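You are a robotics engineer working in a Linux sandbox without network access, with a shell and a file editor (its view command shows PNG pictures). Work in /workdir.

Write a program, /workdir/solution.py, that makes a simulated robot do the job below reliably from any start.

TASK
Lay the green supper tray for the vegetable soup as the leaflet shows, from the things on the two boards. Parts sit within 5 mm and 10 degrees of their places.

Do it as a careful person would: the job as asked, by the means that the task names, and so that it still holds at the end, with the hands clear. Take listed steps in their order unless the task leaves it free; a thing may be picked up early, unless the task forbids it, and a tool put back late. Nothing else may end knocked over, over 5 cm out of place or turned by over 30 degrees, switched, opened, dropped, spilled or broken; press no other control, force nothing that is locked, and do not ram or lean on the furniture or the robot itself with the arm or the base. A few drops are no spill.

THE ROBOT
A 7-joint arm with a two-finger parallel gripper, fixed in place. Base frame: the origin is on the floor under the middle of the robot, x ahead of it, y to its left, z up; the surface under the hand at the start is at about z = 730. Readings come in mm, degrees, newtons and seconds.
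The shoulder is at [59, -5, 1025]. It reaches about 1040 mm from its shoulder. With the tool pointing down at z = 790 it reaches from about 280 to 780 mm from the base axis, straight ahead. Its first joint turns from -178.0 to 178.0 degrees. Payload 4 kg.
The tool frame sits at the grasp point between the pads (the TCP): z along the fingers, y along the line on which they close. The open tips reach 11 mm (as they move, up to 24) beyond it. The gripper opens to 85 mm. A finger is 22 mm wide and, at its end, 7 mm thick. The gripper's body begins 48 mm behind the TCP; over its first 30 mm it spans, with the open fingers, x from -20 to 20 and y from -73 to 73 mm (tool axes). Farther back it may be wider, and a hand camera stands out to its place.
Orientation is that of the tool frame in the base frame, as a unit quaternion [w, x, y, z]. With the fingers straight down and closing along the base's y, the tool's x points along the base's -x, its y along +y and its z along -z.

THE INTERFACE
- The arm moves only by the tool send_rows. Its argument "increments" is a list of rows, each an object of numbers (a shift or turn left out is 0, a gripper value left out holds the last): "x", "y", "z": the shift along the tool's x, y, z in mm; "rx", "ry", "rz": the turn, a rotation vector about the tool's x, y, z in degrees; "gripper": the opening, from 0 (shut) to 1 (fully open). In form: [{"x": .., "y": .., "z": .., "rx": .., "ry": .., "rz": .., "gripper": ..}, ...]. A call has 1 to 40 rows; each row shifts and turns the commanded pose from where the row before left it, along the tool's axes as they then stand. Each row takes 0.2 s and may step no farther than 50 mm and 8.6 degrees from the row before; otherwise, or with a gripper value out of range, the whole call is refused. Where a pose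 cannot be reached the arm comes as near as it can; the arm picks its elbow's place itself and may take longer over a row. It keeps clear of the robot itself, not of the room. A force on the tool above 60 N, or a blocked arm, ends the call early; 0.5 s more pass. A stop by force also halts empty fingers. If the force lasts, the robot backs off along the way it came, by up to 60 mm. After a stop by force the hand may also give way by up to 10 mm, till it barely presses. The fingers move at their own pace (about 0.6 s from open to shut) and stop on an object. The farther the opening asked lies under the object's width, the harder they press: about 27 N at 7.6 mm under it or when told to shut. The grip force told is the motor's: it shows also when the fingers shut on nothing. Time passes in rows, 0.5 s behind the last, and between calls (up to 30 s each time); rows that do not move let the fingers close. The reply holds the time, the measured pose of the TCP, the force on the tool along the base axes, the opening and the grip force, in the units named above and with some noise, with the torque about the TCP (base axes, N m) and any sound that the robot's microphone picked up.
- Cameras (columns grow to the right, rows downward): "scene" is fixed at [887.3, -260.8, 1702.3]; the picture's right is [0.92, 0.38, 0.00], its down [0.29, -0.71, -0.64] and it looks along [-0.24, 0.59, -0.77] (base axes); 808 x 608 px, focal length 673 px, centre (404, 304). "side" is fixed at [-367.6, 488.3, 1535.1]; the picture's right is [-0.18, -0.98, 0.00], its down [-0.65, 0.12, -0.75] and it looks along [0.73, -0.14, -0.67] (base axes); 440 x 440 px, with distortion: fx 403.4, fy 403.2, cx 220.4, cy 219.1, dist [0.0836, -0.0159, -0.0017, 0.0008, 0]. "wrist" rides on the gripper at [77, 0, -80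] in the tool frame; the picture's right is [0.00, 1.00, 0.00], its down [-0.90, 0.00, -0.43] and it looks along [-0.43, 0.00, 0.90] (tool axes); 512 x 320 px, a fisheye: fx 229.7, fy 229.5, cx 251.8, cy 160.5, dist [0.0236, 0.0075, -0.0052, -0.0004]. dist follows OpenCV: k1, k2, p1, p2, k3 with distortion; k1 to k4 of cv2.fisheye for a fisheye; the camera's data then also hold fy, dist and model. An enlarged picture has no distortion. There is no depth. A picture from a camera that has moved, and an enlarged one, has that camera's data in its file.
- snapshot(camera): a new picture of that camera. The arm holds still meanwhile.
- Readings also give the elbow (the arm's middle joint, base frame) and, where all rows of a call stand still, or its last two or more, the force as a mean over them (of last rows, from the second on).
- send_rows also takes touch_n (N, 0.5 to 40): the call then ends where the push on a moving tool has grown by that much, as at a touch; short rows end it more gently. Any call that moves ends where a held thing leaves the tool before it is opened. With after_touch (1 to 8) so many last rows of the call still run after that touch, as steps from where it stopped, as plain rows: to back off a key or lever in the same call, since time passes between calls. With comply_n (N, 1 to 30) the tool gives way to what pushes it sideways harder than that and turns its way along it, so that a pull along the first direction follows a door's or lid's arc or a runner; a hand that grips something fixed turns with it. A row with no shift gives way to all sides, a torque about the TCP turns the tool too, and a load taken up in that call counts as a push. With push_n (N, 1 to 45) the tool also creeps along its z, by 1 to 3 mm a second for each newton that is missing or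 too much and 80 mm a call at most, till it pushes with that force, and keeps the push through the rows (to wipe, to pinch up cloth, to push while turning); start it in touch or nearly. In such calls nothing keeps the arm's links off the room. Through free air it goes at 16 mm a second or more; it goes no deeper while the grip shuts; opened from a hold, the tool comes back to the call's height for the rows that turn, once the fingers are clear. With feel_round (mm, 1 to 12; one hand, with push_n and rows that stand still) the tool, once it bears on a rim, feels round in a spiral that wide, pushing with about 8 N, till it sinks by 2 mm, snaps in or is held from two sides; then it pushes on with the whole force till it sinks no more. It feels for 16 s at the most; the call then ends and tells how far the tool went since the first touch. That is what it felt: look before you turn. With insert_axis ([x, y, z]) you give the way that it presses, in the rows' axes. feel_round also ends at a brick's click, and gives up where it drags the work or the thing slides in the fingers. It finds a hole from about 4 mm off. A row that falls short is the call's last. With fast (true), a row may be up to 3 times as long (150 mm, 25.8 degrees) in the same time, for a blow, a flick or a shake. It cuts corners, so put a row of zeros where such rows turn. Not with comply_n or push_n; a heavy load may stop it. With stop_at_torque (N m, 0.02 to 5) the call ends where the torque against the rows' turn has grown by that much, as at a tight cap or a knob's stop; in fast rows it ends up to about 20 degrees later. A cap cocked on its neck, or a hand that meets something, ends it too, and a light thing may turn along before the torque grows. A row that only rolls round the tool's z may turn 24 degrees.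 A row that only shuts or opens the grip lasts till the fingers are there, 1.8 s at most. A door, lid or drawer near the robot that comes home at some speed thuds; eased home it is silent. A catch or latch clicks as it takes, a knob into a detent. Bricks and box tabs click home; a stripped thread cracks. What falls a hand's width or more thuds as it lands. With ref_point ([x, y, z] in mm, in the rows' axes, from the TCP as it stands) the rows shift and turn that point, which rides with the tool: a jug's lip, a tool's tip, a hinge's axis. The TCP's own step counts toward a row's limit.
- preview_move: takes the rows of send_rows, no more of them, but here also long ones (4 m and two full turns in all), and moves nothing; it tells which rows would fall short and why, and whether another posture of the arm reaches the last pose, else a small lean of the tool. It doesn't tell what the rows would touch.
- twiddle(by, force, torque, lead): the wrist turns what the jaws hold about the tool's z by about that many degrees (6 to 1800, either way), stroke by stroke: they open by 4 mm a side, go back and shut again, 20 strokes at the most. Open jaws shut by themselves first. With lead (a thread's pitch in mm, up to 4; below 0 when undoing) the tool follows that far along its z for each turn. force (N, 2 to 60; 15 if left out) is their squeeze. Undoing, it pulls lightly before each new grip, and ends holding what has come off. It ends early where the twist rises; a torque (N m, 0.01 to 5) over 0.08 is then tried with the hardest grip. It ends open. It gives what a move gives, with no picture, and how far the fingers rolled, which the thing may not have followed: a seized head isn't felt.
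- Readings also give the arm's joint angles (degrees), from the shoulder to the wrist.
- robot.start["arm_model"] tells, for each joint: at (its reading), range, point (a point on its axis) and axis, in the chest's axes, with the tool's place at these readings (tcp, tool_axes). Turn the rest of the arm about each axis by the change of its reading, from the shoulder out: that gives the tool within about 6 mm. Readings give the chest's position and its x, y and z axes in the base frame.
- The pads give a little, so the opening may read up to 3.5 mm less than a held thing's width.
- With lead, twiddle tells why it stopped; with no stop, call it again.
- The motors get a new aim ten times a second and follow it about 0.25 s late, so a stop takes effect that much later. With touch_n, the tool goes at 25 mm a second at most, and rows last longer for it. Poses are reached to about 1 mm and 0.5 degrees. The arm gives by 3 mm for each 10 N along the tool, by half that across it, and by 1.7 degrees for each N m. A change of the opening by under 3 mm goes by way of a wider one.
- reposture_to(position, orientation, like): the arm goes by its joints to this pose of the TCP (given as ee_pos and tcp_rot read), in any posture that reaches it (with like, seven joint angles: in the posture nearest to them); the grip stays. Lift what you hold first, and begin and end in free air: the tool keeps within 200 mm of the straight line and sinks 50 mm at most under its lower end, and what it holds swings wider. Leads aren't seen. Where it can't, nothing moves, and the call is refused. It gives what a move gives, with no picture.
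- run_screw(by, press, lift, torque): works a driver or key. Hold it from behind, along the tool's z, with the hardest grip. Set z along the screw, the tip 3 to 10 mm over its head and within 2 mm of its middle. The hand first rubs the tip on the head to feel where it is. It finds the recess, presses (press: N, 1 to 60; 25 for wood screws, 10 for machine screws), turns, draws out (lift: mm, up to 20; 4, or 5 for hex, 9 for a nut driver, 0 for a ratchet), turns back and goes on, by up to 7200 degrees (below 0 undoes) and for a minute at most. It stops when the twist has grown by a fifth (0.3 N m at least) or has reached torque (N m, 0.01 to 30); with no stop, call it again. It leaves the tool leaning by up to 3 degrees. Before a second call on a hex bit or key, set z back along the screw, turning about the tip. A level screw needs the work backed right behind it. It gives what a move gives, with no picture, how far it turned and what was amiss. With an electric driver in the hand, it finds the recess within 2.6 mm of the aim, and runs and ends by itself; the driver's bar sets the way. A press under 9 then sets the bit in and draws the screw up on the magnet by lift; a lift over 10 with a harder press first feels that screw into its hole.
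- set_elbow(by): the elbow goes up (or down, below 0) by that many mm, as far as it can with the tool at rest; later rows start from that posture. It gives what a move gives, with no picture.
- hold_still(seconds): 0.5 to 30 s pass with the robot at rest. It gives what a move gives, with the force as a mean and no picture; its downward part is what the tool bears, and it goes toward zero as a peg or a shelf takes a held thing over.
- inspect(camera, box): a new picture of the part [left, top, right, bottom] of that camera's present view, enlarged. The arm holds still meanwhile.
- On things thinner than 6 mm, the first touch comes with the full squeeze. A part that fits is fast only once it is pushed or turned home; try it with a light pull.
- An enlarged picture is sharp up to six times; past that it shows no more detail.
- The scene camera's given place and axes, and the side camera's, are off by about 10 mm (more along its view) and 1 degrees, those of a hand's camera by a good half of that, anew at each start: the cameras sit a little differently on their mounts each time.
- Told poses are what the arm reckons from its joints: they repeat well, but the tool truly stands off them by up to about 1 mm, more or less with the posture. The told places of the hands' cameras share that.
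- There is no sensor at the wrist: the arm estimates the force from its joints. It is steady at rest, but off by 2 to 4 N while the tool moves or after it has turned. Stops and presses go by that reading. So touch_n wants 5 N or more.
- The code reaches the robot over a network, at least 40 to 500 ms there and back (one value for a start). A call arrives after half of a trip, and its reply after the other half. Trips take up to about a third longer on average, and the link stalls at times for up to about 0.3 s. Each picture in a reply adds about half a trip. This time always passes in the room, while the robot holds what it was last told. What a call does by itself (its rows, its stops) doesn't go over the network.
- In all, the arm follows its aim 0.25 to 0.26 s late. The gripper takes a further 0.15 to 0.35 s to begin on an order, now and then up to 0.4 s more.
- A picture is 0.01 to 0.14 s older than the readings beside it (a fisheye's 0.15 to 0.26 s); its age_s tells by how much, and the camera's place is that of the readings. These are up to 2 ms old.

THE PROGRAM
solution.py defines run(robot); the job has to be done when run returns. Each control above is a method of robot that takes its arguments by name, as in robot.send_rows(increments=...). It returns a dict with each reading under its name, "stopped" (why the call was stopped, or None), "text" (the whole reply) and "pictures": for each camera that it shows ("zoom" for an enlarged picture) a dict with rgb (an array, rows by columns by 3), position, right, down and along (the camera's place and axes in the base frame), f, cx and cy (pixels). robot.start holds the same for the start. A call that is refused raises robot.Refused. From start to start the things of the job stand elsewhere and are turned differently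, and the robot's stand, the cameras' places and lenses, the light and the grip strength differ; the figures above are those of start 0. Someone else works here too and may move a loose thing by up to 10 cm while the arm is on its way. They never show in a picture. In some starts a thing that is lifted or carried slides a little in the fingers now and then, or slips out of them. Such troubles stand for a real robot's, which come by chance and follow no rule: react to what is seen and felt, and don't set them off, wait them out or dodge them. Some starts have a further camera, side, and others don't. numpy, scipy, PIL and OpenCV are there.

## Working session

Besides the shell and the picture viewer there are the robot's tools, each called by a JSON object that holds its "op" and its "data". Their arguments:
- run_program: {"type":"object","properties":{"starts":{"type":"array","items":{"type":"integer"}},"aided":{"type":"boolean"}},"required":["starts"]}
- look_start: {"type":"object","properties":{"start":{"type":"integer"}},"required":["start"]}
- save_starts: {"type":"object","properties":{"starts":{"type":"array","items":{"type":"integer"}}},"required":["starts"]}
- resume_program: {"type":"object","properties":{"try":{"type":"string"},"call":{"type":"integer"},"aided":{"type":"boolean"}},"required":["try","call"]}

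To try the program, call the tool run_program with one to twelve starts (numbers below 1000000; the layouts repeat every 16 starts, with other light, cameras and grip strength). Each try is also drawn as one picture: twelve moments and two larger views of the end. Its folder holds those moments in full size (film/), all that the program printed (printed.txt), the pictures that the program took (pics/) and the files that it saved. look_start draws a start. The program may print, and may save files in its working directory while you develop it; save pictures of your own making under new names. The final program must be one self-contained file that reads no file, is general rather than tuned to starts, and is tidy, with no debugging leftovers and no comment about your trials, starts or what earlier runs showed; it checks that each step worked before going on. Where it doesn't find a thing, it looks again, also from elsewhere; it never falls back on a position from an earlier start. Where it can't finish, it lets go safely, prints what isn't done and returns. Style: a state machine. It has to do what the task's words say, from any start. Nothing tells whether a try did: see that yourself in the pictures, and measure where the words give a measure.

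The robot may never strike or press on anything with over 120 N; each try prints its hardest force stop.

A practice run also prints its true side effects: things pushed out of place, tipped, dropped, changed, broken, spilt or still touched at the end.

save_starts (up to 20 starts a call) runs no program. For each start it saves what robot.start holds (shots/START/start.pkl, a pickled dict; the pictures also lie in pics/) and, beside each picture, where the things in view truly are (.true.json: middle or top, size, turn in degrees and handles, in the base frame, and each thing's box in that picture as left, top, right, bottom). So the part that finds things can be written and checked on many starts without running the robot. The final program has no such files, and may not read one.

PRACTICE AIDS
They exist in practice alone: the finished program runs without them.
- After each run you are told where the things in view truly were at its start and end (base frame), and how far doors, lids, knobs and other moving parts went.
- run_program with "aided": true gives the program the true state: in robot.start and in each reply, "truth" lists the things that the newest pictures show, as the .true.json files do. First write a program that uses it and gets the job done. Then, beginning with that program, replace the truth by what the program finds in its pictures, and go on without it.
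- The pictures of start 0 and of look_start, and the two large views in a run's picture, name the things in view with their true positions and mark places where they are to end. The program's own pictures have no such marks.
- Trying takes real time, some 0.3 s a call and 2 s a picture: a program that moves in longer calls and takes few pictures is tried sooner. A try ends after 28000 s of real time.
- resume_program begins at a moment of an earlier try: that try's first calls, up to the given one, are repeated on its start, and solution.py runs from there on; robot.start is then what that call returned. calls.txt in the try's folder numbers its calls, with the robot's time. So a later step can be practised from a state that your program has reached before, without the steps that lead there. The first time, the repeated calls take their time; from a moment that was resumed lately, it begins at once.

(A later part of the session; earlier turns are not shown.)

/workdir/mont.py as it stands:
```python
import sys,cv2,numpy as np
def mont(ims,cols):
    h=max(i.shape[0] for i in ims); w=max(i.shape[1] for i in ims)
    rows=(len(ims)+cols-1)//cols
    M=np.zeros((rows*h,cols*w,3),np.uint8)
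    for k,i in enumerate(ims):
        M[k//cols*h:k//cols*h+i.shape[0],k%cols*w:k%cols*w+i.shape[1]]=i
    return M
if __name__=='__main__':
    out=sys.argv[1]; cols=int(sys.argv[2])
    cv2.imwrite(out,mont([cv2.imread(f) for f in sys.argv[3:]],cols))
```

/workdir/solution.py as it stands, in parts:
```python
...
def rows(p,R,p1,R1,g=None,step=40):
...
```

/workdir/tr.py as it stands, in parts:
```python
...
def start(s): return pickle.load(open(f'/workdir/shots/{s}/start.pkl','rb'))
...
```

```bash
cd /workdir; d=$(ls -d runs/* | tail -1); cat $d/printed.txt; ls $d/pics | grep png | tr '\n' ' '
```

```text
dict_keys(['stopped', 'text', 'time', 'ee_pos', 'tcp_rot', 'contact_force', 'moment', 'finger_gap', 'grasp_force', 'joint angles', 'elbow', 'chest position', 'chest axes', 'truth', 'pictures', 'arm_model'])
[{'name': 'green supper tray', 'centre': [461.0, 402.0, 738.0], 'size': [320.0, 215.0, 16.0], 'yaw': -43.0, 'tilt': 0, 'foot_top_z': [730.0, 746.0]}, {'name': 'cruet block', 'centre': [712.0, 224.0, 752.0], 'size': [200.0, 54.0, 26.0], 'yaw': -45.0, 'tilt': 0, 'foot_top_z': [739.0, 765.0]}]
n 7 t 2.9 real 1.12 err [ 1.  -1.   1.1] [-0.15  0.06 -0.03] [23.8, 46.9, -46.1, 66.0, 32.2, 79.3, 159.3] [341.0, 116.0, 1314.9] [-0.9, -0.2, -0.2] 85.1 None []
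time: 2.9
ee_pos: [462.0, 401.0, 951.1]
tcp_rot: [-0.001, -0.383, 0.924, 0.001]
contact_force: [-0.9, -0.2, -0.2]
moment: [0.05, -0.35, 0.2]
finger_gap: 85.1
grasp_force: 0.1
joint angles: [23.8, 46.9, -46.1, 66.0, 32.2, 79.3, 159.3]
elbow: [341.0, 116.0, 1314.9]
joints allow a turn about the tool's z of: [360.0, -20.0]
chest position: [0.1, -0.0, 1024.6]
chest axes: [[1.0, 0.0, 0.0], [0.0, 1.0, 0.0], [0.0, 0.0, 1.0]]
{'stopped': None, 'time': 2.9, 'ee_pos': [462.0, 401.0, 951.1], 'tcp_rot': [-0.001, -0.383, 0.924, 0.001], 'contact_force': [-0.9, -0.2, -0.2], 'moment': [0.05, -0.35, 0.2], 'finger_gap': 85.1, 'grasp_force': 0.1, 'joint angles': [23.8, 46.9, -46.1, 66.0, 32.2, 79.3, 159.3], 'elbow': [341.0, 116.0, 1314.9], "joints allow a turn about the tool's z of": [360.0, -20.0], 'chest position': [0.1, -0.0, 1024.6], 'chest axes': [[1.0, 0.0, 0.0], [0.0, 1.0, 0.0], [0.0, 0.0, 1.0]]}
{'stopped': None, 'text': 'every row is in reach', 'every row is in reach': '', 'truth': [{'name': 'green supper tray', 'centre': [461.0, 402.0, 738.0], 'size': [320.0, 215.0, 16.0], 'yaw': -43.0, 'tilt': 0, 'foot_top_z': [730.0, 746.0]}, {'name': 'cruet block', 'centre': [712.0, 224.0, 752.0], 'size': [200.0, 54.0, 26.0], 'yaw': -45.0, 'tilt': 0, 'foot_top_z': [739.0, 765.0]}, {'name': 'olive oil cruet', 'centre': [672.0, 162.0, 797.0], 'size': [36.0, 36.0, 116.0], 'yaw': 30.0, 'tilt': 0, 'foot_top_z': [739.0, 855.0]}, {'name': 'salt pot', 'centre': [735.0, 386.0, 760.0], 'size': [31.0, 31.0, 61.0], 'yaw': -116.0, 'tilt': 0, 'foot_top_z': [730.0, 791.0]}, {'name': 'pepper pot', 'centre': [597.0, 55.0, 760.0], 'size': [31.0, 31.0, 61.0], 'yaw': 72.0, 'tilt': 0, 'foot_top_z': [730.0, 791.0]}, {'name': 'almond oil cruet', 'centre': [551.0, 191.0, 797.0], 'size': [36.0, 36.0, 116.0], 'yaw': -171.0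, 'tilt': 0, 'foot_top_z': [739.0, 855.0]}, {'name': 'yellow saucer', 'centre': [192.0, 694.0, 749.0], 'size': [122.0, 122.0, 20.0], 'yaw': -48.0, 'tilt': 0, 'foot_top_z': [739.0, 759.0]}, {'name': 'yellow bowl', 'centre': [312.0, 612.0, 766.0], 'size': [104.0, 104.0, 54.0], 'yaw': -43.0, 'tilt': 0, 'foot_top_z': [739.0, 793.0]}, {'name': 'toast rack', 'centre': [211.0, 513.0, 754.0], 'size': [54.0, 90.0, 31.0], 'yaw': 42.0, 'tilt': 0, 'foot_top_z': [739.0, 770.0]}, {'name': 'toast half', 'centre': [675.0, 42.0, 768.0], 'size': [96.0, 11.0, 58.0], 'yaw': -45.0, 'tilt': 0, 'foot_top_z': [739.0, 797.0]}, {'name': 'toast half', 'centre': [701.0, 67.0, 768.0], 'size': [96.0, 11.0, 58.0], 'yaw': -45.0, 'tilt': 0, 'foot_top_z': [739.0, 797.0]}, {'name': 'toast half', 'centre': [726.0, 93.0, 768.0], 'size': [96.0, 11.0, 58.0], 'yaw': -45.0, 'tilt': 0, 'foot_top_z': [739.0, 797.0]}, {'name': 'yellow spoon', 'centre': [122.0, 610.0, 750.0], 'size': [125.0, 32.0, 38.0], 'yaw': -48.0, 'tilt': 23, 'foot_top_z': [708.0, 792.0], 'handles': [[146.0, 582.0, 742.0]]}, {'name': 'soup spoon', 'centre': [567.0, 628.0, 768.0], 'size': [125.0, 32.0, 38.0], 'yaw': -48.0, 'tilt': 17, 'foot_top_z': [731.0, 805.0], 'handles': [[589.0, 603.0, 786.0]]}, {'name': 'bread slice', 'centre': [675.0, 544.0, 769.0], 'corners': [[744.0, 538.0, 779.0], [656.0, 606.0, 776.0], [619.0, 564.0, 760.0], [681.0, 476.0, 761.0]], 'top_z': 789.0}, {'name': 'bread plate', 'centre': [657.0, 538.0, 749.0], 'size': [194.0, 194.0, 18.0], 'yaw': -45.0, 'tilt': 10, 'foot_top_z': [723.0, 774.0]}], 'pictures': {}}
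{'stopped': None, 'text': 'would fall short: row 2, 3, 4 (row 2: joint 7 at its end (1 is at the shoulder); short by 74.0 mm and 0.0 degrees; no clear posture reaches the last pose from here)', 'would fall short': 'row 2, 3, 4 (row 2: joint 7 at its end (1 is at the shoulder); short by 74.0 mm and 0.0 degrees; no clear posture reaches the last pose from here)', 'truth': [{'name': 'green supper tray', 'centre': [461.0, 402.0, 738.0], 'size': [320.0, 215.0, 16.0], 'yaw': -43.0, 'tilt': 0, 'foot_top_z': [730.0, 746.0]}, {'name': 'cruet block', 'centre': [712.0, 224.0, 752.0], 'size': [200.0, 54.0, 26.0], 'yaw': -45.0, 'tilt': 0, 'foot_top_z': [739.0, 765.0]}, {'name': 'olive oil cruet', 'centre': [672.0, 162.0, 797.0], 'size': [36.0, 36.0, 116.0], 'yaw': 30.0, 'tilt': 0, 'foot_top_z': [739.0, 855.0]}, {'name': 'salt pot', 'centre': [735.0, 386.0, 760.0], 'size': [31.0, 31.0, 61.0], 'yaw': -116.0, 'tilt': 0, 'foot_top_z': [730.0, 791.0]}, {'name': 'pepper pot', 'centre': [597.0, 55.0, 760.0], 'size': [31.0, 31.0, 61.0], 'yaw': 72.0, 'tilt': 0, 'foot_top_z': [730.0, 791.0]}, {'name': 'almond oil cruet', 'centre': [551.0, 191.0, 797.0], 'size': [36.0, 36.0, 116.0], 'yaw': -171.0, 'tilt': 0, 'foot_top_z': [739.0, 855.0]}, {'name': 'yellow saucer', 'centre': [192.0, 694.0, 749.0], 'size': [122.0, 122.0, 20.0], 'yaw': -48.0, 'tilt': 0, 'foot_top_z': [739.0, 759.0]}, {'name': 'yellow bowl', 'centre': [312.0, 612.0, 766.0], 'size': [104.0, 104.0, 54.0], 'yaw': -43.0, 'tilt': 0, 'foot_top_z': [739.0, 793.0]}, {'name': 'toast rack', 'centre': [211.0, 513.0, 754.0], 'size': [54.0, 90.0, 31.0], 'yaw': 42.0, 'tilt': 0, 'foot_top_z': [739.0, 770.0]}, {'name': 'toast half', 'centre': [675.0, 42.0, 768.0], 'size': [96.0, 11.0, 58.0], 'yaw': -45.0, 'tilt': 0, 'foot_top_z': [739.0, 797.0]},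 {'name': 'toast half', 'centre': [701.0, 67.0, 768.0], 'size': [96.0, 11.0, 58.0], 'yaw': -45.0, 'tilt': 0, 'foot_top_z': [739.0, 797.0]}, {'name': 'toast half', 'centre': [726.0, 93.0, 768.0], 'size': [96.0, 11.0, 58.0], 'yaw': -45.0, 'tilt': 0, 'foot_top_z': [739.0, 797.0]}, {'name': 'yellow spoon', 'centre': [122.0, 610.0, 750.0], 'size': [125.0, 32.0, 38.0], 'yaw': -48.0, 'tilt': 23, 'foot_top_z': [708.0, 792.0], 'handles': [[146.0, 582.0, 742.0]]}, {'name': 'soup spoon', 'centre': [567.0, 628.0, 768.0], 'size': [125.0, 32.0, 38.0], 'yaw': -48.0, 'tilt': 17, 'foot_top_z': [731.0, 805.0], 'handles': [[589.0, 603.0, 786.0]]}, {'name': 'bread slice', 'centre': [675.0, 544.0, 769.0], 'corners': [[744.0, 538.0, 779.0], [656.0, 606.0, 776.0], [619.0, 564.0, 760.0], [681.0, 476.0, 761.0]], 'top_z': 789.0}, {'name': 'bread plate', 'centre': [657.0, 538.0, 749.0], 'size': [194.0, 194.0, 18.0], 'yaw': -45.0, 'tilt': 10, 'foot_top_z': [723.0, 774.0]}], 'pictures': {}}
1.562605857849121 1.63 times; it has an f, cx and cy of its own {'position': array([ 408.2,  346.1, 1030.8]), 'right': array([-0.7083,  0.706 ,  0.0025]), 'down': array([0.6382, 0.6388, 0.4295]), 'along': array([ 0.3017,  0.3058, -0.903 ]), 'f': 374.1, 'cx': 245.3, 'cy': 341.1, 'age_s': 0.23} (512, 512, 3)
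0.52 times; it has an f, cx and cy of its own {'position': array([ 408.2,  346.1, 1030.8]), 'right': array([-0.7083,  0.706 ,  0.0024]), 'down': array([0.6382, 0.6388, 0.4296]), 'along': array([ 0.3018,  0.3058, -0.903 ]), 'f': 119.4, 'cx': 255.8, 'cy': 255.8, 'age_s': 0.221}
2.01 times; it has an f, cx and cy of its own {'position': array([ 408.2,  346.1, 1030.8]), 'right': array([-0.7083,  0.706 ,  0.0024]), 'down': array([0.6382, 0.6388, 0.4296]), 'along': array([ 0.3018,  0.3058, -0.903 ]), 'f': 462.3, 'cx': 243.3, 'cy': 94.2, 'age_s': 0.22}
0.8886849880218506 taken
n 4 t 8.8 real 0.99 err [0.1 0.8 0.8] [0.07 0.14 0.09] [11.0, 45.2, -43.9, 79.4, 32.1, 68.4, 156.6] [352.0, 49.9, 1324.1] [-0.1, -0.7, -0.1] 16.6 None []
n 12 t 12.8 real 1.24 err [0.6 0.2 0.1] [0.15 0.05 0.18] [21.6, 39.8, -22.2, 79.9, 15.6, 63.5, 78.7] [310.9, 93.1, 1349.2] [-0.3, -0.6, -2.9] 16.6 None []
n 23 t 19.1 real 2.07 err [0.2 0.4 0.2] [ 0.1  -0.05  0.44] [48.1, 38.6, 24.1, 81.6, -16.6, 63.3, -76.6] [240.8, 192.9, 1352.0] [0.1, -1.6, -4.6] 85.1 None []
n 11 t 22.9 real 1.28 err [0.1 0.2 0.1] [ 0.15 -0.06 -0.03] [59.1, 42.7, 44.9, 82.3, -31.0, 67.7, -145.1] [214.1, 243.9, 1331.0] [0.5, -1.8, -3.9] 85.1 None []
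n 6 t 25.2 real 0.89 err [-0.8  0.2 -1. ] [-0.11 -0.04 -0.03] [28.1, 53.9, 41.8, 46.1, -32.6, 88.7, -134.3] [365.1, 154.9, 1270.0] [-1.4, -1.7, -3.0] 85.1 None []
n 16 t 33.0 real 2.98 err [ 2.2  2.6 -0.8] [ 0.04 -1.6  -1.16] [95.0, 77.4, 117.2, 52.0, -96.9, 117.5, -175.6] [39.0, 412.1, 1111.1] [0.1, 0.6, -2.1] 85.1 None []
n 9 t 36.4 real 1.28 err [-0.3  1.1 -0.3] [-0.26  0.02 -0.13] [79.4, 80.0, 92.6, 79.9, -80.8, 94.5, -133.9] [147.9, 405.9, 1092.1] [-0.1, -1.9, -1.9] 0.0 None []
n 2 t 39.5 real 1.52 err [ 0.3  0.7 17.9] [ 0.    0.   -0.03] [79.6, 83.4, 90.2, 81.0, -83.5, 91.3, -133.5] [147.1, 410.2, 1066.9] [-0.2, 0.6, 1.3] 0.0 stopped in row 2: the force on the tool changed by as much as was asked; the commanded pose now lies on the row's line, as far along as the tool got []
time: 39.5
ee_pos: [461.3, 402.7, 757.9]
tcp_rot: [0.0, -0.383, 0.924, 0.0]
contact_force: [-0.2, 0.6, 1.3]
moment: [-0.35, 0.05, -0.28]
finger_gap: 0.0
grasp_force: 22.0
joint angles: [79.6, 83.4, 90.2, 81.0, -83.5, 91.3, -133.5]
elbow: [147.1, 410.2, 1066.9]
joints allow a turn about the tool's z of: [40.0, -310.0]
chest position: [0.1, -0.0, 1024.6]
chest axes: [[1.0, 0.0, 0.0], [0.0, 1.0, 0.0], [0.0, 0.0, 1.0]]
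stopped in row 2: the force on the tool changed by as much as was asked; the commanded pose now lies on the row's line, as far along as the tool got
time: 41.4
ee_pos: [461.3, 402.9, 757.9]
tcp_rot: [0.0, -0.383, 0.924, 0.0]
contact_force: [0.4, 0.7, 0.3]
mean force: [0.13, 0.62, 0.4]
moment: [-0.28, 0.08, -0.29]
finger_gap: 0.0
grasp_force: 21.7
joint angles: [79.6, 83.4, 90.2, 81.0, -83.6, 91.2, -133.5]
elbow: [147.1, 410.2, 1066.9]
chest position: [0.1, -0.0, 1024.6]
chest axes: [[1.0, 0.0, 0.0], [0.0, 1.0, 0.0], [0.0, 0.0, 1.0]]
time: 42.5
ee_pos: [461.0, 402.6, 777.9]
tcp_rot: [0.0, -0.383, 0.924, 0.001]
contact_force: [0.8, 0.8, -1.2]
moment: [-0.15, 0.18, -0.12]
finger_gap: 0.0
grasp_force: 21.9
joint angles: [79.6, 81.4, 90.9, 80.7, -81.7, 92.2, -133.7]
elbow: [147.0, 407.9, 1081.2]
joints allow a turn about the tool's z of: [40.0, -360.0]
chest position: [0.1, -0.0, 1024.6]
chest axes: [[1.0, 0.0, 0.0], [0.0, 1.0, 0.0], [0.0, 0.0, 1.0]]
000_scene.png 000_side.png 000_wrist.png 004_zoom.png 005_zoom.png 006_zoom.png 008_wrist.png 010_zoom.png 013_zoom.png 016_zoom.png 020_zoom.png 023_zoom.png 
```

```bash
cd /workdir; d=runs/005_start0/pics; python3 mont.py viz/a.png 3 $d/004_zoom.png $d/005_zoom.png $d/006_zoom.png $d/008_wrist.png $d/020_zoom.png $d/023_zoom.png;  python3 mont.py viz/b.png 2 $d/010_zoom.png $d/013_zoom.png $d/016_zoom.png; cat runs/005_start0/calls.txt | tr '\n' ';'
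```

```text
1 2.9 s send_rows;2 3.3 s preview_move;3 3.7 s preview_move;4 4.1 s inspect;5 4.8 s inspect;6 5.4 s inspect;7 6.0 s snapshot;8 8.8 s send_rows;9 9.2 s inspect;10 12.8 s send_rows;11 13.2 s inspect;12 19.1 s send_rows;13 19.5 s inspect;14 22.9 s send_rows;15 25.2 s send_rows;16 25.6 s inspect;17 33.0 s send_rows;18 33.4 s inspect;19 36.4 s send_rows;20 39.5 s send_rows;21 41.4 s hold_still;22 42.5 s send_rows;
```

View /workdir/viz/a.png

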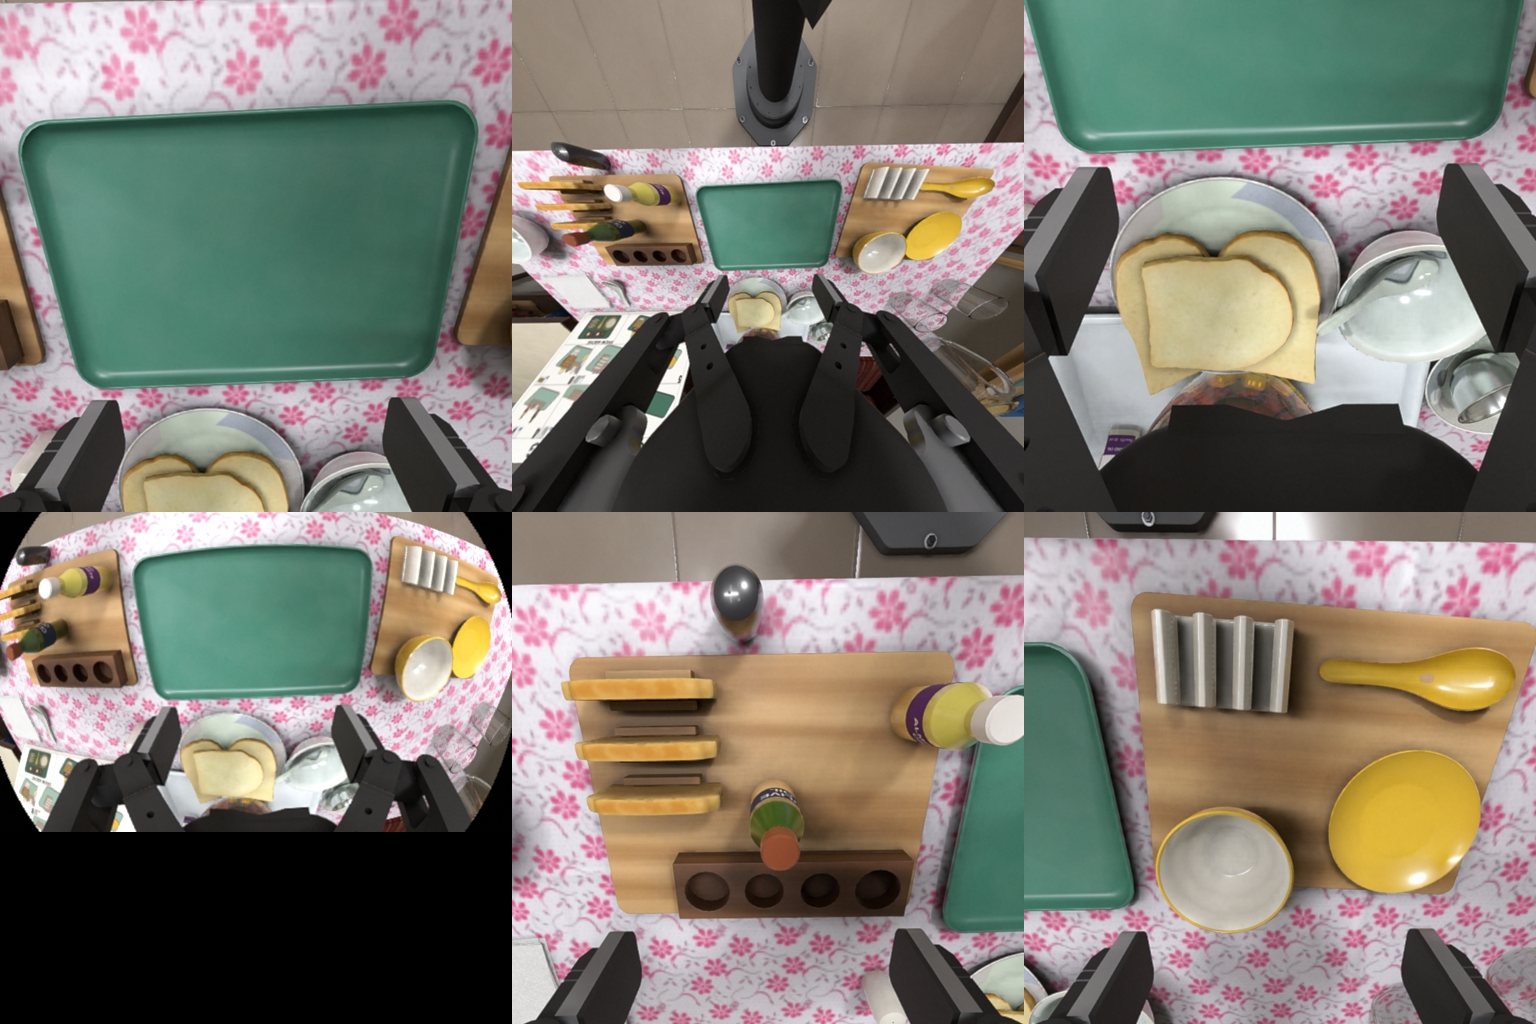

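View /workdir/viz/b.png

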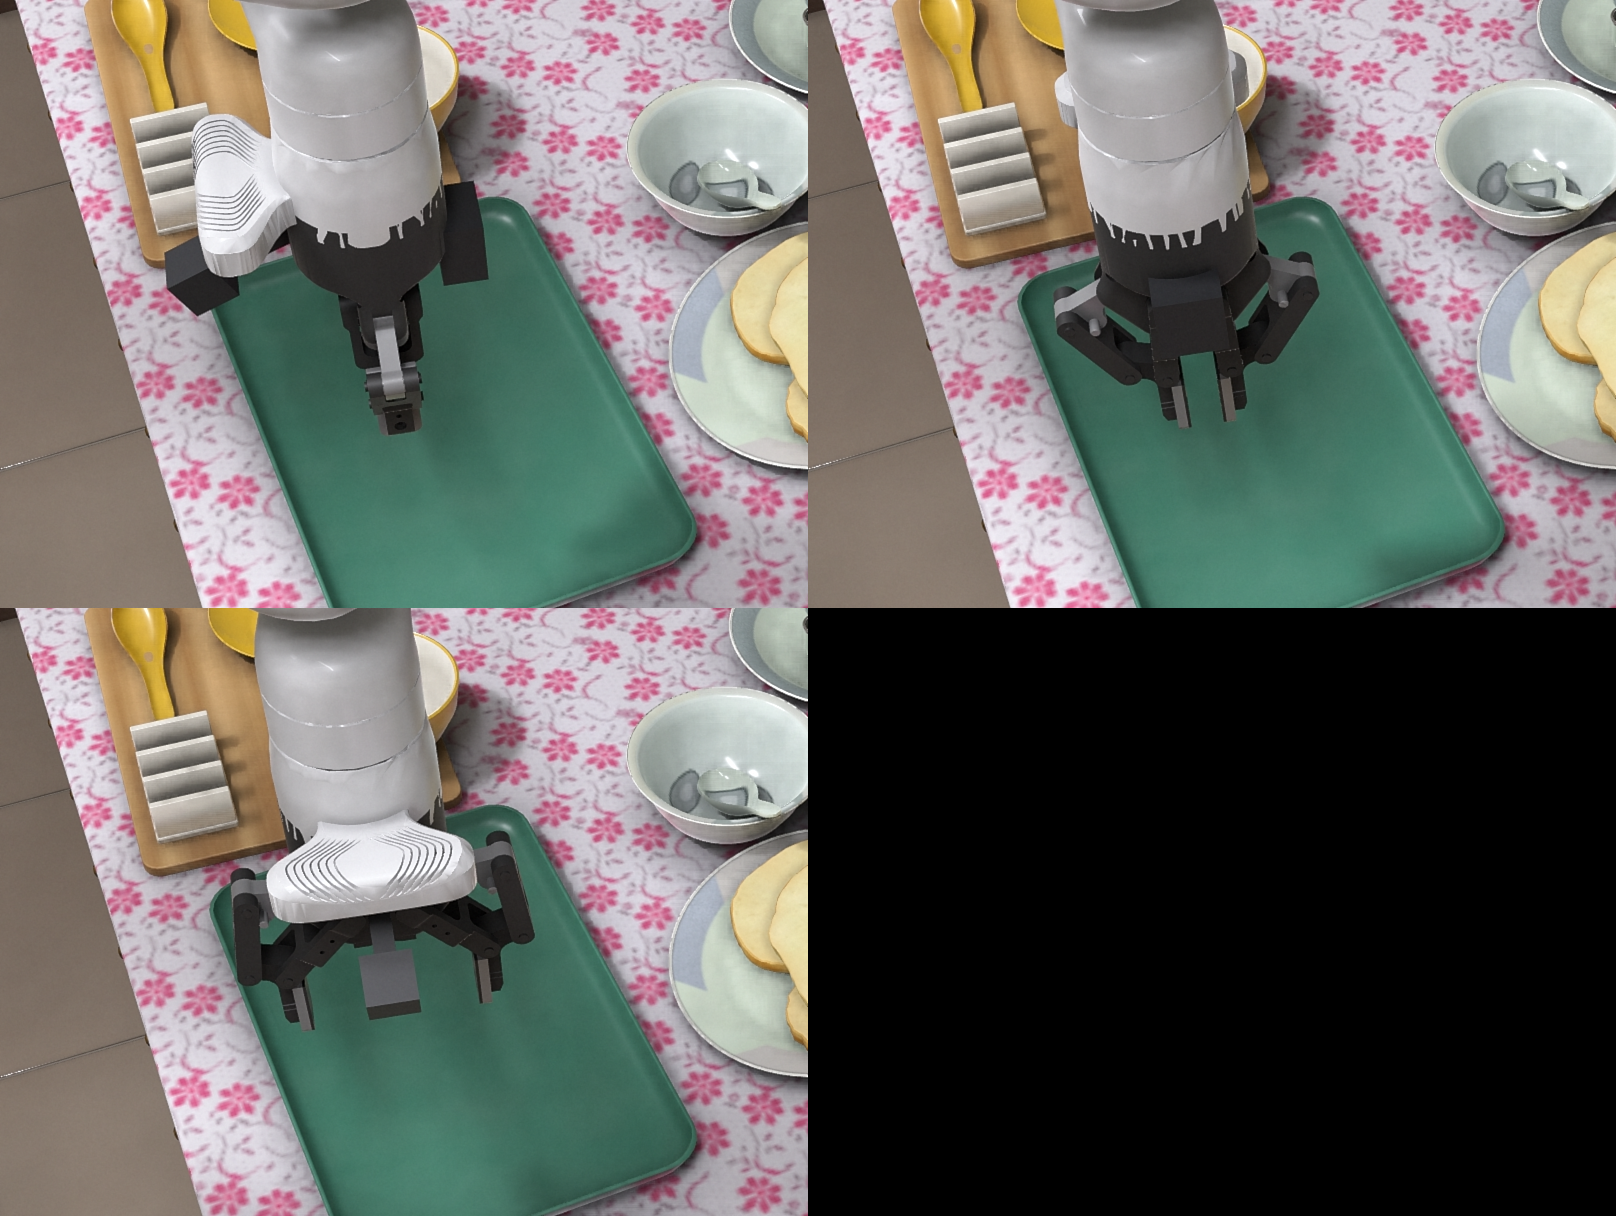

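```bash
cd /workdir; mkdir -p src exp
cat > src/a_base.py <<'E'
import cv2
import numpy as np
from scipy.optimize import least_squares
from scipy.spatial import cKDTree
from scipy.spatial.transform import Rotation

# ---------------------------------------------------------------- geometry

UP = np.array([0.0, 0.0, 1.0])
FINGERS_DOWN = np.diag([1.0, -1.0, -1.0, 1.0])


def frame(shift=(0, 0, 0), turn=(0, 0, 0)):
    """A rigid transform from a shift (mm) and a rotation vector (degrees)."""
    pose = np.eye(4)
    pose[:3, :3] = Rotation.from_rotvec(np.array(turn, float), degrees=True).as_matrix()
    pose[:3, 3] = shift
    return pose


def flat(x, y, z=0.0, yaw=0.0):
    return frame((x, y, z), (0, 0, yaw))


def inverse(pose):
    return np.linalg.inv(pose)


def apply(pose, points):
    return np.asarray(points, float) @ pose[:3, :3].T + pose[:3, 3]


def raised(pose, height):
    return frame((0, 0, height)) @ pose


def unit(vectors):
    vectors = np.asarray(vectors, float)
    return vectors / np.maximum(np.linalg.norm(vectors, axis=-1, keepdims=True), 1e-9)


def wrap(angle, period=360.0):
    return (angle + period / 2) % period - period / 2


def bearing(vector):
    return np.degrees(np.arctan2(vector[1], vector[0]))


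def heading(angle):
    return np.array([np.cos(np.radians(angle)), np.sin(np.radians(angle)), 0.0])


def rotation_of(pose):
    return Rotation.from_matrix(pose[:3, :3]).as_rotvec(degrees=True)


def tilt_of(pose):
    return np.degrees(np.arccos(np.clip(pose[2, 2], -1, 1)))


def difference(a, b):
    """Distance (mm) and angle (degrees) between two poses."""
    return np.linalg.norm(a[:3, 3] - b[:3, 3]), np.linalg.norm(rotation_of(inverse(a) @ b))


def tool_pose(point, yaw, lean=(0, 0)):
    """The tool pointing down with its camera side towards yaw, then leant about its own x and y."""
    return flat(*point, yaw) @ FINGERS_DOWN @ frame(turn=(*lean, 0))


def yaw_and_lean(pose):
    """The inverse of tool_pose."""
    x, y, z, w = Rotation.from_matrix((pose @ FINGERS_DOWN)[:3, :3]).as_quat()
    yaw = wrap(2 * np.degrees(np.arctan2(z, w)))
    return yaw, rotation_of(inverse(tool_pose((0, 0, 0), yaw)) @ pose)[:2]


def grid(*axes):
    return np.stack(np.meshgrid(*axes, indexing="ij"), -1).reshape(-1, len(axes)).astype(float)


E
cat > exp/arm0.py <<'E'
import pickle,time
SH=np.array([59.4,-5.3,1024.7])
def posture(T):
    z=T[:3,2]; W=T[:3,3]-309.5*z; d=W-SH; L=np.linalg.norm(d); u=d/L
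    a=(420.8**2-314.4**2+L*L)/(2*L); h=np.sqrt(max(420.8**2-a*a,0)); E=SH+a*u+h*unit(UP-u[2]*u)
    f=unit(W-E); j6=np.degrees(np.arccos(f@z)); j7=np.degrees(np.arctan2(f@T[:3,1],f@T[:3,0]))
    return L,j6,j7
def ok(T):
    L,j6,j7=posture(T); return 330<L<720 and 20<j6<110 and abs(j7)<150
class Arm0:
    def __init__(s,robot):
        s.robot=robot; s.take(robot.start); s.views=[]
        w=robot.start['pictures']['wrist']; s.fish=w
        s.mount=frame((77,0,-80))@np.array([[0,-.9026,-.4305,0],[1,0,0,0],[0,-.4305,.9026,0],[0,0,0,1.]])
    def take(s,r):
        q=r['tcp_rot']; T=np.eye(4); T[:3,:3]=Rotation.from_quat([q[1],q[2],q[3],q[0]]).as_matrix(); T[:3,3]=r['ee_pos']; s.T=T; s.r=r; return r
    def path(s,G):
        y0,l0=yaw_and_lean(s.T); y1,l1=yaw_and_lean(G); p0=s.T[:3,3]; p1=G[:3,3]
        j0=s.r['joint angles'][6]; j0=j0+wrap(posture(s.T)[2]-j0); want=posture(G)[2]-j0+wrap(bearing(p1-SH)-bearing(p0-SH))
        dy=want+wrap(y1-y0-want)
        n=int(np.ceil(max(np.linalg.norm(p1-p0)/40,np.hypot(dy,np.linalg.norm(l1-l0))/7,1)))
        return [tool_pose(p0+(p1-p0)*t,y0+dy*t,l0+(l1-l0)*t) for t in np.arange(1,n+1)/n]
    def go(s,G,g=None,quiet=False,**kw):
        P=s.path(G); rows=[]; A=s.T
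        for B in P:
            D=inverse(A)@B; A=B; rows.append(dict(zip(('x','y','z','rx','ry','rz'),map(float,np.r_[D[:3,3],rotation_of(D)]))))
            if g is not None: rows[-1]['gripper']=g/85
        for i in range(0,len(rows),40): r=s.take(s.robot.send_rows(increments=rows[i:i+40],**kw))
        if not quiet: print('go',len(rows),'t',r['time'],'err',np.round(s.T[:3,3]-G[:3,3],1),np.round(rotation_of(inverse(G)@s.T),2),r['joint angles'],np.round(posture(s.T)),r['contact_force'],r['finger_gap'],r['grasp_force'],(r['stopped'] or '')[:50])
        return r
    def fishproj(s,P,T=None):
        q=apply(inverse((s.T if T is None else T)@s.mount),P); rr=np.hypot(q[:,0],q[:,1]); th=np.arctan2(rr,q[:,2]); th=th*(1+.0236*th**2)
        return q[:,:2]/np.maximum(rr,1e-9)[:,None]*th[:,None]*s.fish['f']+[s.fish['cx'],s.fish['cy']]
    def zoom(s,cam,c,rad,tag=''):
        if cam=='wrist':
            C=s.T@s.mount; W,H=512,320
        else:
            p=s.robot.start['pictures'][cam]; C=np.eye(4); C[:3]=np.array([p['right'],p['down'],p['along'],p['position']]).T; H,W=p['rgb'].shape[:2]
        P=c+rad*np.array([C[:3,0],-C[:3,0],C[:3,1],-C[:3,1]])
        if cam=='wrist': uv=s.fishproj(P)
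        else:
            q=apply(inverse(C),P); uv=q[:,:2]/q[:,2:]*p['f']+[p['cx'],p['cy']]
        lo=np.clip(uv.min(0),0,[W-20,H-20]); hi=np.clip(uv.max(0),lo+20,[W,H])
        r=s.robot.inspect(camera=cam,box=[int(v) for v in (*lo,*hi)])
        z=dict(r['pictures']['zoom']); z.update(cam=cam,tool=s.T.copy(),tag=tag,gap=s.r['finger_gap'],joints=s.r['joint angles'],truth=r.get('truth')); s.views.append(z); return z
    def viewpose(s,target,dist,az,off,psi=None,zmin=900):
        best=None
        for o in (off,off+8,off+16,off-8,off+25):
          for daz in (0,30,-30,60,-60,120,-120,180):
            eye=target+dist*(heading(az+daz)*np.sin(np.radians(o))+UP*np.cos(np.radians(o)))
            for yaw in range(-150,151,30):
              for ly in (-15,0,15,30,45):
                for lx in (0,-20,20):
                    T=tool_pose((0,0,0),bearing(target)+yaw,(lx,ly)); T[:3,3]=eye-(T@s.mount)[:3,3]
                    if T[2,3]<zmin or not ok(T): continue
                    uv=s.fishproj(target[None],T)[0]
                    cost=np.linalg.norm(uv-[252,115])/3+abs(o-off)*2+abs(daz)*np.sin(np.radians(max(o,5)))+(abs(yaw-psi)/3 if psi is not None else abs(yaw)/30)
                    if best is None or cost<best[0]: best=(cost,T)
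            if best and best[0]<25: return best[1]
        return best[1]
    def save(s,name='views.pkl'):
        for v in s.views: v['jpg']=cv2.imencode('.png',v.pop('rgb'))[1]
        pickle.dump(dict(views=s.views,start=s.robot.start),open(name,'wb'))
def things(r):
    T={}
    for t in r['truth']:
        k=t['name']
        if k=='toast half': k+=str(sum(kk.startswith(k) for kk in T))
        T[k]=t
    return T
E
cat > exp/collect.py <<'E'
def run(robot):
    a=Arm0(robot); T=things(robot.start); tr=T['green supper tray']; yaw=tr['yaw']
    F=flat(*tr['centre'][:2],730,yaw)
    a.go(raised(a.T,1040-a.T[2,3]))
    sg=np.sign(a.r['joint angles'][6])
    for c,dist,az,off,psi in [((0,0),380,-90,10,130*sg),((0,0),330,0,25,60*sg),((350,40),380,-90,8,0),((350,40),380,180,25,0),((0,0),330,180,25,-60*sg),((-370,60),380,0,25,-100*sg),((-370,60),380,-90,8,0)]:
        c=apply(F,(*c,0)); a.go(a.viewpose(c,dist,az+yaw,off,psi,zmin=960)); a.zoom('wrist',c,270,'survey')
        for cam in ('scene','side'):
            if cam in robot.start['pictures'] and off==8: 
                for x in (-370,0,350): a.zoom(cam,apply(F,(x,40,0)),230,'survey')
    for k in ['yellow saucer','yellow bowl','yellow spoon','toast rack','green supper tray','cruet block','salt pot','pepper pot','almond oil cruet','olive oil cruet','toast half0','toast half2']:
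        t=T[k]; c=np.array(t['centre']); rad=max(t['size'])*.6
        for az,off in ((0,3),(-90,50),(-30,45),(-150,45)):
            dist=max(210 if off<20 else 290,rad*2)
            a.go(a.viewpose(c,dist,az+yaw,off,zmin=885),quiet=True); a.zoom('wrist',c,rad,k)
        for cam in ('scene','side'):
            if cam in robot.start['pictures']: a.zoom(cam,c,rad,k)
    a.save()
E
cat > build.sh <<'E'
#!/bin/bash
cd /workdir; cat "$@" > solution.py; python3 -m py_compile solution.py && wc -l solution.py
E
chmod +x build.sh; ./build.sh src/a_base.py exp/arm0.py exp/collect.py
```

```text
170 solution.py
```

{"op": "run_program", "data": {"starts": [1,4], "aided": true}}

```text
start 1: the program ran to its end; ended at 311 s after 148 calls; force stops 0; side effects: none; picture: runs/006_start1/film.png
truly, at the start (base frame, mm): green supper tray middle [469.0, -71.0, 738.0], turned -91.0 degrees; cruet block middle [568.0, -379.0, 752.0], turned -88.0 degrees; olive oil cruet middle [692.0, -252.0, 788.0], turned 132.0 degrees; salt pot middle [671.0, -417.0, 760.0], turned -116.0 degrees; pepper pot middle [393.0, -309.0, 769.0], turned 60.0 degrees; almond oil cruet middle [494.0, -384.0, 797.0], turned 59.0 degrees; yellow saucer middle [576.0, 406.0, 749.0], turned 4.0 degrees; yellow bowl middle [639.0, 248.0, 757.0], turned -177.0 degrees; toast rack middle [461.0, 217.0, 754.0], turned -153.0 degrees; toast half middle [416.0, -486.0, 768.0], turned -88.0 degrees; toast half middle [452.0, -485.0, 768.0], turned -88.0 degrees; toast half middle [488.0, -484.0, 768.0], turned -88.0 degrees; yellow spoon middle [406.0, 359.0, 750.0], turned -87.0 degrees; beech board middle [479.0, 307.0, 734.0], turned -87.0 degrees; soup bowl middle [744.0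, 69.0, 758.0], turned -90.0 degrees; soup spoon middle [745.0, 42.0, 768.0], turned -93.0 degrees
truly, at the end (base frame, mm): green supper tray middle [469.0, -71.0, 738.0], turned -91.0 degrees; cruet block middle [568.0, -379.0, 752.0], turned -88.0 degrees; olive oil cruet middle [692.0, -252.0, 788.0], turned 132.0 degrees; salt pot middle [671.0, -417.0, 760.0], turned -116.0 degrees; pepper pot middle [393.0, -309.0, 769.0], turned 60.0 degrees; almond oil cruet middle [494.0, -384.0, 797.0], turned 59.0 degrees; yellow saucer middle [576.0, 406.0, 749.0], turned 4.0 degrees; yellow bowl middle [639.0, 248.0, 757.0], turned -177.0 degrees; toast rack middle [461.0, 217.0, 754.0], turned -153.0 degrees; toast half middle [416.0, -486.0, 768.0], turned -88.0 degrees; toast half middle [452.0, -485.0, 768.0], turned -88.0 degrees; toast half middle [488.0, -484.0, 768.0], turned -88.0 degrees; yellow spoon middle [406.0, 359.0, 750.0], turned -87.0 degrees; soup bowl middle [535.0, -656.0, 758.0], turned -69.0 degrees; beech board middle [499.0, -406.0, 742.0], turned -88.0 degrees; soup spoon middle [705.0, -531.0, 741.0], turned -8.0 degrees
go 1 t 0.9 err [-0.5 -0.2  0.7] [0. 0. 0.] [6.3, 27.0, -32.5, 76.7, 14.3, 80.4, 141.7] [579.  79. 153.] [-0.4, 0.0, -1.2] 85.1 0.0 
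go 11 t 4.1 err [ 0.5 -0.1 -1.1] [ 0.13  0.23 -0.22] [-35.9, 21.1, -13.1, 90.7, -6.1, 79.6, 136.5] [519.  80. 140.] [1.0, 2.8, 1.5] 85.1 0.1 
go 23 t 10.1 err [1.4 0.4 0.8] [0.08 0.31 0.2 ] [-27.2, 22.4, 14.5, 98.0, -25.1, 78.2, 11.7] [489.  76.   6.] [3.3, 4.5, 3.8] 85.1 0.1 
go 7 t 12.9 err [-0.5 -1.1  0.8] [-0.12  0.09 -0.13] [-33.9, 20.8, 22.1, 90.8, -13.4, 55.6, 20.0] [522.  54.  10.] [0.6, 3.7, 2.2] 85.1 0.1 
go 4 t 18.1 err [-0.2  0.8  0.1] [0.02 0.04 0.15] [24.8, 22.7, 53.0, 114.5, 19.7, 29.1, -33.3] [413.  41. -63.] [0.6, 3.0, 2.2] 85.1 0.0 
go 15 t 22.6 err [ 0.   0.4 -0. ] [-0.04 -0.13 -0.13] [32.4, 13.2, 18.2, 111.8, 25.0, 58.3, 23.1] [426.  61.  18.] [1.2, 3.7, 5.4] 85.1 0.0 
go 21 t 28.4 err [-0.7 -0.5  1.3] [-0.18 -0.36  0.18] [41.9, 30.5, 40.9, 78.9, -35.6, 78.0, -88.5] [ 578.   71. -105.] [1.3, 2.3, 3.6] 85.1 0.1 
go 18 t 33.3 err [-0.3  0.7 -0.6] [-0.28  0.47 -0.42] [52.4, 13.2, 18.4, 101.3, -2.9, 50.9, -4.1] [479.  51. -11.] [2.4, 4.6, 2.9] 85.1 0.0

start 4: the program ran to its end; ended at 307 s after 149 calls; force stops 0; side effects: none; picture: runs/006_start4/film.png
truly, at the start (base frame, mm): green supper tray middle [447.0, 320.0, 738.0], turned -45.0 degrees; cruet block middle [712.0, 154.0, 752.0], turned -45.0 degrees; olive oil cruet middle [839.0, 253.0, 788.0], turned 84.0 degrees; salt pot middle [566.0, 166.0, 769.0], turned -110.0 degrees; pepper pot middle [612.0, -31.0, 760.0], turned -92.0 degrees; almond oil cruet middle [585.0, 53.0, 797.0], turned -107.0 degrees; yellow saucer middle [217.0, 687.0, 749.0], turned -23.0 degrees; yellow bowl middle [302.0, 530.0, 766.0], turned -44.0 degrees; toast rack middle [227.0, 452.0, 754.0], turned 46.0 degrees; toast half middle [675.0, -29.0, 768.0], turned -45.0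 degrees; toast half middle [701.0, -3.0, 768.0], turned -45.0 degrees; toast half middle [726.0, 22.0, 768.0], turned -45.0 degrees; yellow spoon middle [131.0, 541.0, 750.0], turned -44.0 degrees; beech board middle [220.0, 553.0, 734.0], turned -44.0 degrees
truly, at the end (base frame, mm): green supper tray middle [447.0, 320.0, 738.0], turned -45.0 degrees; cruet block middle [712.0, 154.0, 752.0], turned -45.0 degrees; olive oil cruet middle [839.0, 253.0, 788.0], turned 84.0 degrees; salt pot middle [566.0, 166.0, 769.0], turned -110.0 degrees; pepper pot middle [612.0, -31.0, 760.0], turned -92.0 degrees; almond oil cruet middle [585.0, 53.0, 797.0], turned -107.0 degrees; yellow saucer middle [217.0, 687.0, 749.0], turned -23.0 degrees; yellow bowl middle [302.0, 530.0, 766.0], turned -44.0 degrees; toast rack middle [227.0, 452.0, 754.0], turned 46.0 degrees; toast half middle [675.0, -29.0, 768.0], turned -45.0 degrees; toast half middle [701.0, -3.0, 768.0], turned -45.0 degrees; toast half middle [726.0, 22.0, 768.0], turned -45.0 degrees; yellow spoon middle [131.0, 541.0, 750.0], turned -44.0 degrees; beech board middle [680.0, 87.0, 742.0], turned -45.0 degrees; soup bowl middle [905.0, -70.0, 758.0], turned -63.0 degrees; soup spoon middle [944.0, 124.0, 741.0], turned 37.0 degrees
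go 1 t 0.9 err [0.1 0.  0.3] [-0.11  0.    0.  ] [89.7, 15.9, -1.2, 88.8, 0.3, 75.2, 89.1] [535.  75.  89.] [-2.0, 0.9, -1.2] 85.2 0.2 
go 11 t 4.9 err [0.2 0.7 0.8] [ 0.04 -0.08  0.06] [35.7, 30.0, 17.5, 76.2, -18.9, 86.3, 139.1] [587.  85. 132.] [0.0, 1.0, -1.1] 85.2 0.0 
go 23 t 11.7 err [-0.3 -1.2 -0.6] [-0.3  -0.13 -0.09] [44.7, 35.9, 48.1, 85.7, -43.1, 90.4, 15.6] [551.  78.  -4.] [0.4, -1.0, -2.8] 85.2 0.1 
go 7 t 14.7 err [-0.7 -0.6 -0.3] [ 0.08 -0.13  0.31] [37.6, 35.1, 57.3, 80.7, -37.0, 66.9, 29.7] [571.  59.   2.] [1.1, 0.0, -2.0] 85.2 0.0 
go 4 t 20.1 err [0.1 0.3 0.2] [-0.02  0.47  0.17] [79.4, 44.2, 75.3, 100.7, -28.3, 38.3, 5.4] [487.  46. -59.] [1.5, -1.1, -2.3] 85.2 0.1 
go 15 t 24.8 err [-0.7  0.   0.4] [ 0.26  0.15 -0.14] [97.5, 31.0, 54.6, 96.2, -0.6, 59.7, 47.8] [508.  66.  21.] [-0.5, -0.9, -2.3] 85.2 0.0 
go 22 t 30.7 err [ 0.2 -0.5  0.1] [-0.25  0.03  0.11] [85.6, 49.0, 61.2, 55.3, -56.6, 94.6, -90.7] [ 662.   81. -111.] [0.0, -0.2, -0.8] 85.2 0.0 
go 18 t 36.6 err [ 0.1 -0.4  0.1] [-0.2  -0.02 -0.28] [93.0, 24.3, 20.2, 85.4, -7.8, 56.8, -2.0] [552.  57. -11.] [0.5, 0.1, -1.9] 85.2 0.0
```

```bash
cd /workdir; for d in $(ls -d runs/* | tail -2); do ls $d; cat $d/printed.txt; done; ls
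```

```text
calls.txt
film
film.png
pics
printed.txt
solution.py
views.pkl
go 1 t 0.9 err [-0.5 -0.2  0.7] [0. 0. 0.] [6.3, 27.0, -32.5, 76.7, 14.3, 80.4, 141.7] [579.  79. 153.] [-0.4, 0.0, -1.2] 85.1 0.0 
go 11 t 4.1 err [ 0.5 -0.1 -1.1] [ 0.13  0.23 -0.22] [-35.9, 21.1, -13.1, 90.7, -6.1, 79.6, 136.5] [519.  80. 140.] [1.0, 2.8, 1.5] 85.1 0.1 
go 23 t 10.1 err [1.4 0.4 0.8] [0.08 0.31 0.2 ] [-27.2, 22.4, 14.5, 98.0, -25.1, 78.2, 11.7] [489.  76.   6.] [3.3, 4.5, 3.8] 85.1 0.1 
go 7 t 12.9 err [-0.5 -1.1  0.8] [-0.12  0.09 -0.13] [-33.9, 20.8, 22.1, 90.8, -13.4, 55.6, 20.0] [522.  54.  10.] [0.6, 3.7, 2.2] 85.1 0.1 
go 4 t 18.1 err [-0.2  0.8  0.1] [0.02 0.04 0.15] [24.8, 22.7, 53.0, 114.5, 19.7, 29.1, -33.3] [413.  41. -63.] [0.6, 3.0, 2.2] 85.1 0.0 
go 15 t 22.6 err [ 0.   0.4 -0. ] [-0.04 -0.13 -0.13] [32.4, 13.2, 18.2, 111.8, 25.0, 58.3, 23.1] [426.  61.  18.] [1.2, 3.7, 5.4] 85.1 0.0 
go 21 t 28.4 err [-0.7 -0.5  1.3] [-0.18 -0.36  0.18] [41.9, 30.5, 40.9, 78.9, -35.6, 78.0, -88.5] [ 578.   71. -105.] [1.3, 2.3, 3.6] 85.1 0.1 
go 18 t 33.3 err [-0.3  0.7 -0.6] [-0.28  0.47 -0.42] [52.4, 13.2, 18.4, 101.3, -2.9, 50.9, -4.1] [479.  51. -11.] [2.4, 4.6, 2.9] 85.1 0.0 
calls.txt
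film
film.png
pics
printed.txt
solution.py
views.pkl
go 1 t 0.9 err [0.1 0.  0.3] [-0.11  0.    0.  ] [89.7, 15.9, -1.2, 88.8, 0.3, 75.2, 89.1] [535.  75.  89.] [-2.0, 0.9, -1.2] 85.2 0.2 
go 11 t 4.9 err [0.2 0.7 0.8] [ 0.04 -0.08  0.06] [35.7, 30.0, 17.5, 76.2, -18.9, 86.3, 139.1] [587.  85. 132.] [0.0, 1.0, -1.1] 85.2 0.0 
go 23 t 11.7 err [-0.3 -1.2 -0.6] [-0.3  -0.13 -0.09] [44.7, 35.9, 48.1, 85.7, -43.1, 90.4, 15.6] [551.  78.  -4.] [0.4, -1.0, -2.8] 85.2 0.1 
go 7 t 14.7 err [-0.7 -0.6 -0.3] [ 0.08 -0.13  0.31] [37.6, 35.1, 57.3, 80.7, -37.0, 66.9, 29.7] [571.  59.   2.] [1.1, 0.0, -2.0] 85.2 0.0 
go 4 t 20.1 err [0.1 0.3 0.2] [-0.02  0.47  0.17] [79.4, 44.2, 75.3, 100.7, -28.3, 38.3, 5.4] [487.  46. -59.] [1.5, -1.1, -2.3] 85.2 0.1 
go 15 t 24.8 err [-0.7  0.   0.4] [ 0.26  0.15 -0.14] [97.5, 31.0, 54.6, 96.2, -0.6, 59.7, 47.8] [508.  66.  21.] [-0.5, -0.9, -2.3] 85.2 0.0 
go 22 t 30.7 err [ 0.2 -0.5  0.1] [-0.25  0.03  0.11] [85.6, 49.0, 61.2, 55.3, -56.6, 94.6, -90.7] [ 662.   81. -111.] [0.0, -0.2, -0.8] 85.2 0.0 
go 18 t 36.6 err [ 0.1 -0.4  0.1] [-0.2  -0.02 -0.28] [93.0, 24.3, 20.2, 85.4, -7.8, 56.8, -2.0] [552.  57. -11.] [0.5, 0.1, -1.9] 85.2 0.0 
__pycache__
build.sh
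exp
mont.py
pics
plan.py
runs
shots
solution.py
src
start0
tr.py
viz
```

```bash
cd /workdir; cat > dev.py <<'E'
import pickle,cv2,numpy as np,sys,glob
from mont import mont
def load(d):
    D=pickle.load(open(f'/workdir/runs/{d}/views.pkl','rb'))
    for v in D['views']: v['rgb']=cv2.imdecode(v['jpg'],1)
    return D
def sq(im,n=384):
    h,w=im.shape[:2]; k=n/max(h,w); return cv2.resize(im,None,fx=k,fy=k,interpolation=cv2.INTER_AREA)
def save(name,ims,cols,n=None):
    cv2.imwrite('/workdir/viz/'+name+'.png',mont([(sq(i,n) if n else i)[:,:,::-1] for i in ims],cols))
E
python3 - <<'E'
from dev import *
D=load('006_start1'); V=D['views']
save('a',[v['rgb'] for v in V if v['tag']=='survey'][:16],4,400)
save('b',[v['rgb'] for v in V if v['tag'] in('yellow saucer','yellow bowl','yellow spoon','toast rack')],6,320)
save('c',[v['rgb'] for v in V if v['tag'] in('cruet block','salt pot','pepper pot','almond oil cruet','olive oil cruet','toast half0')],6,300)
E
```

```text
(no output)
```

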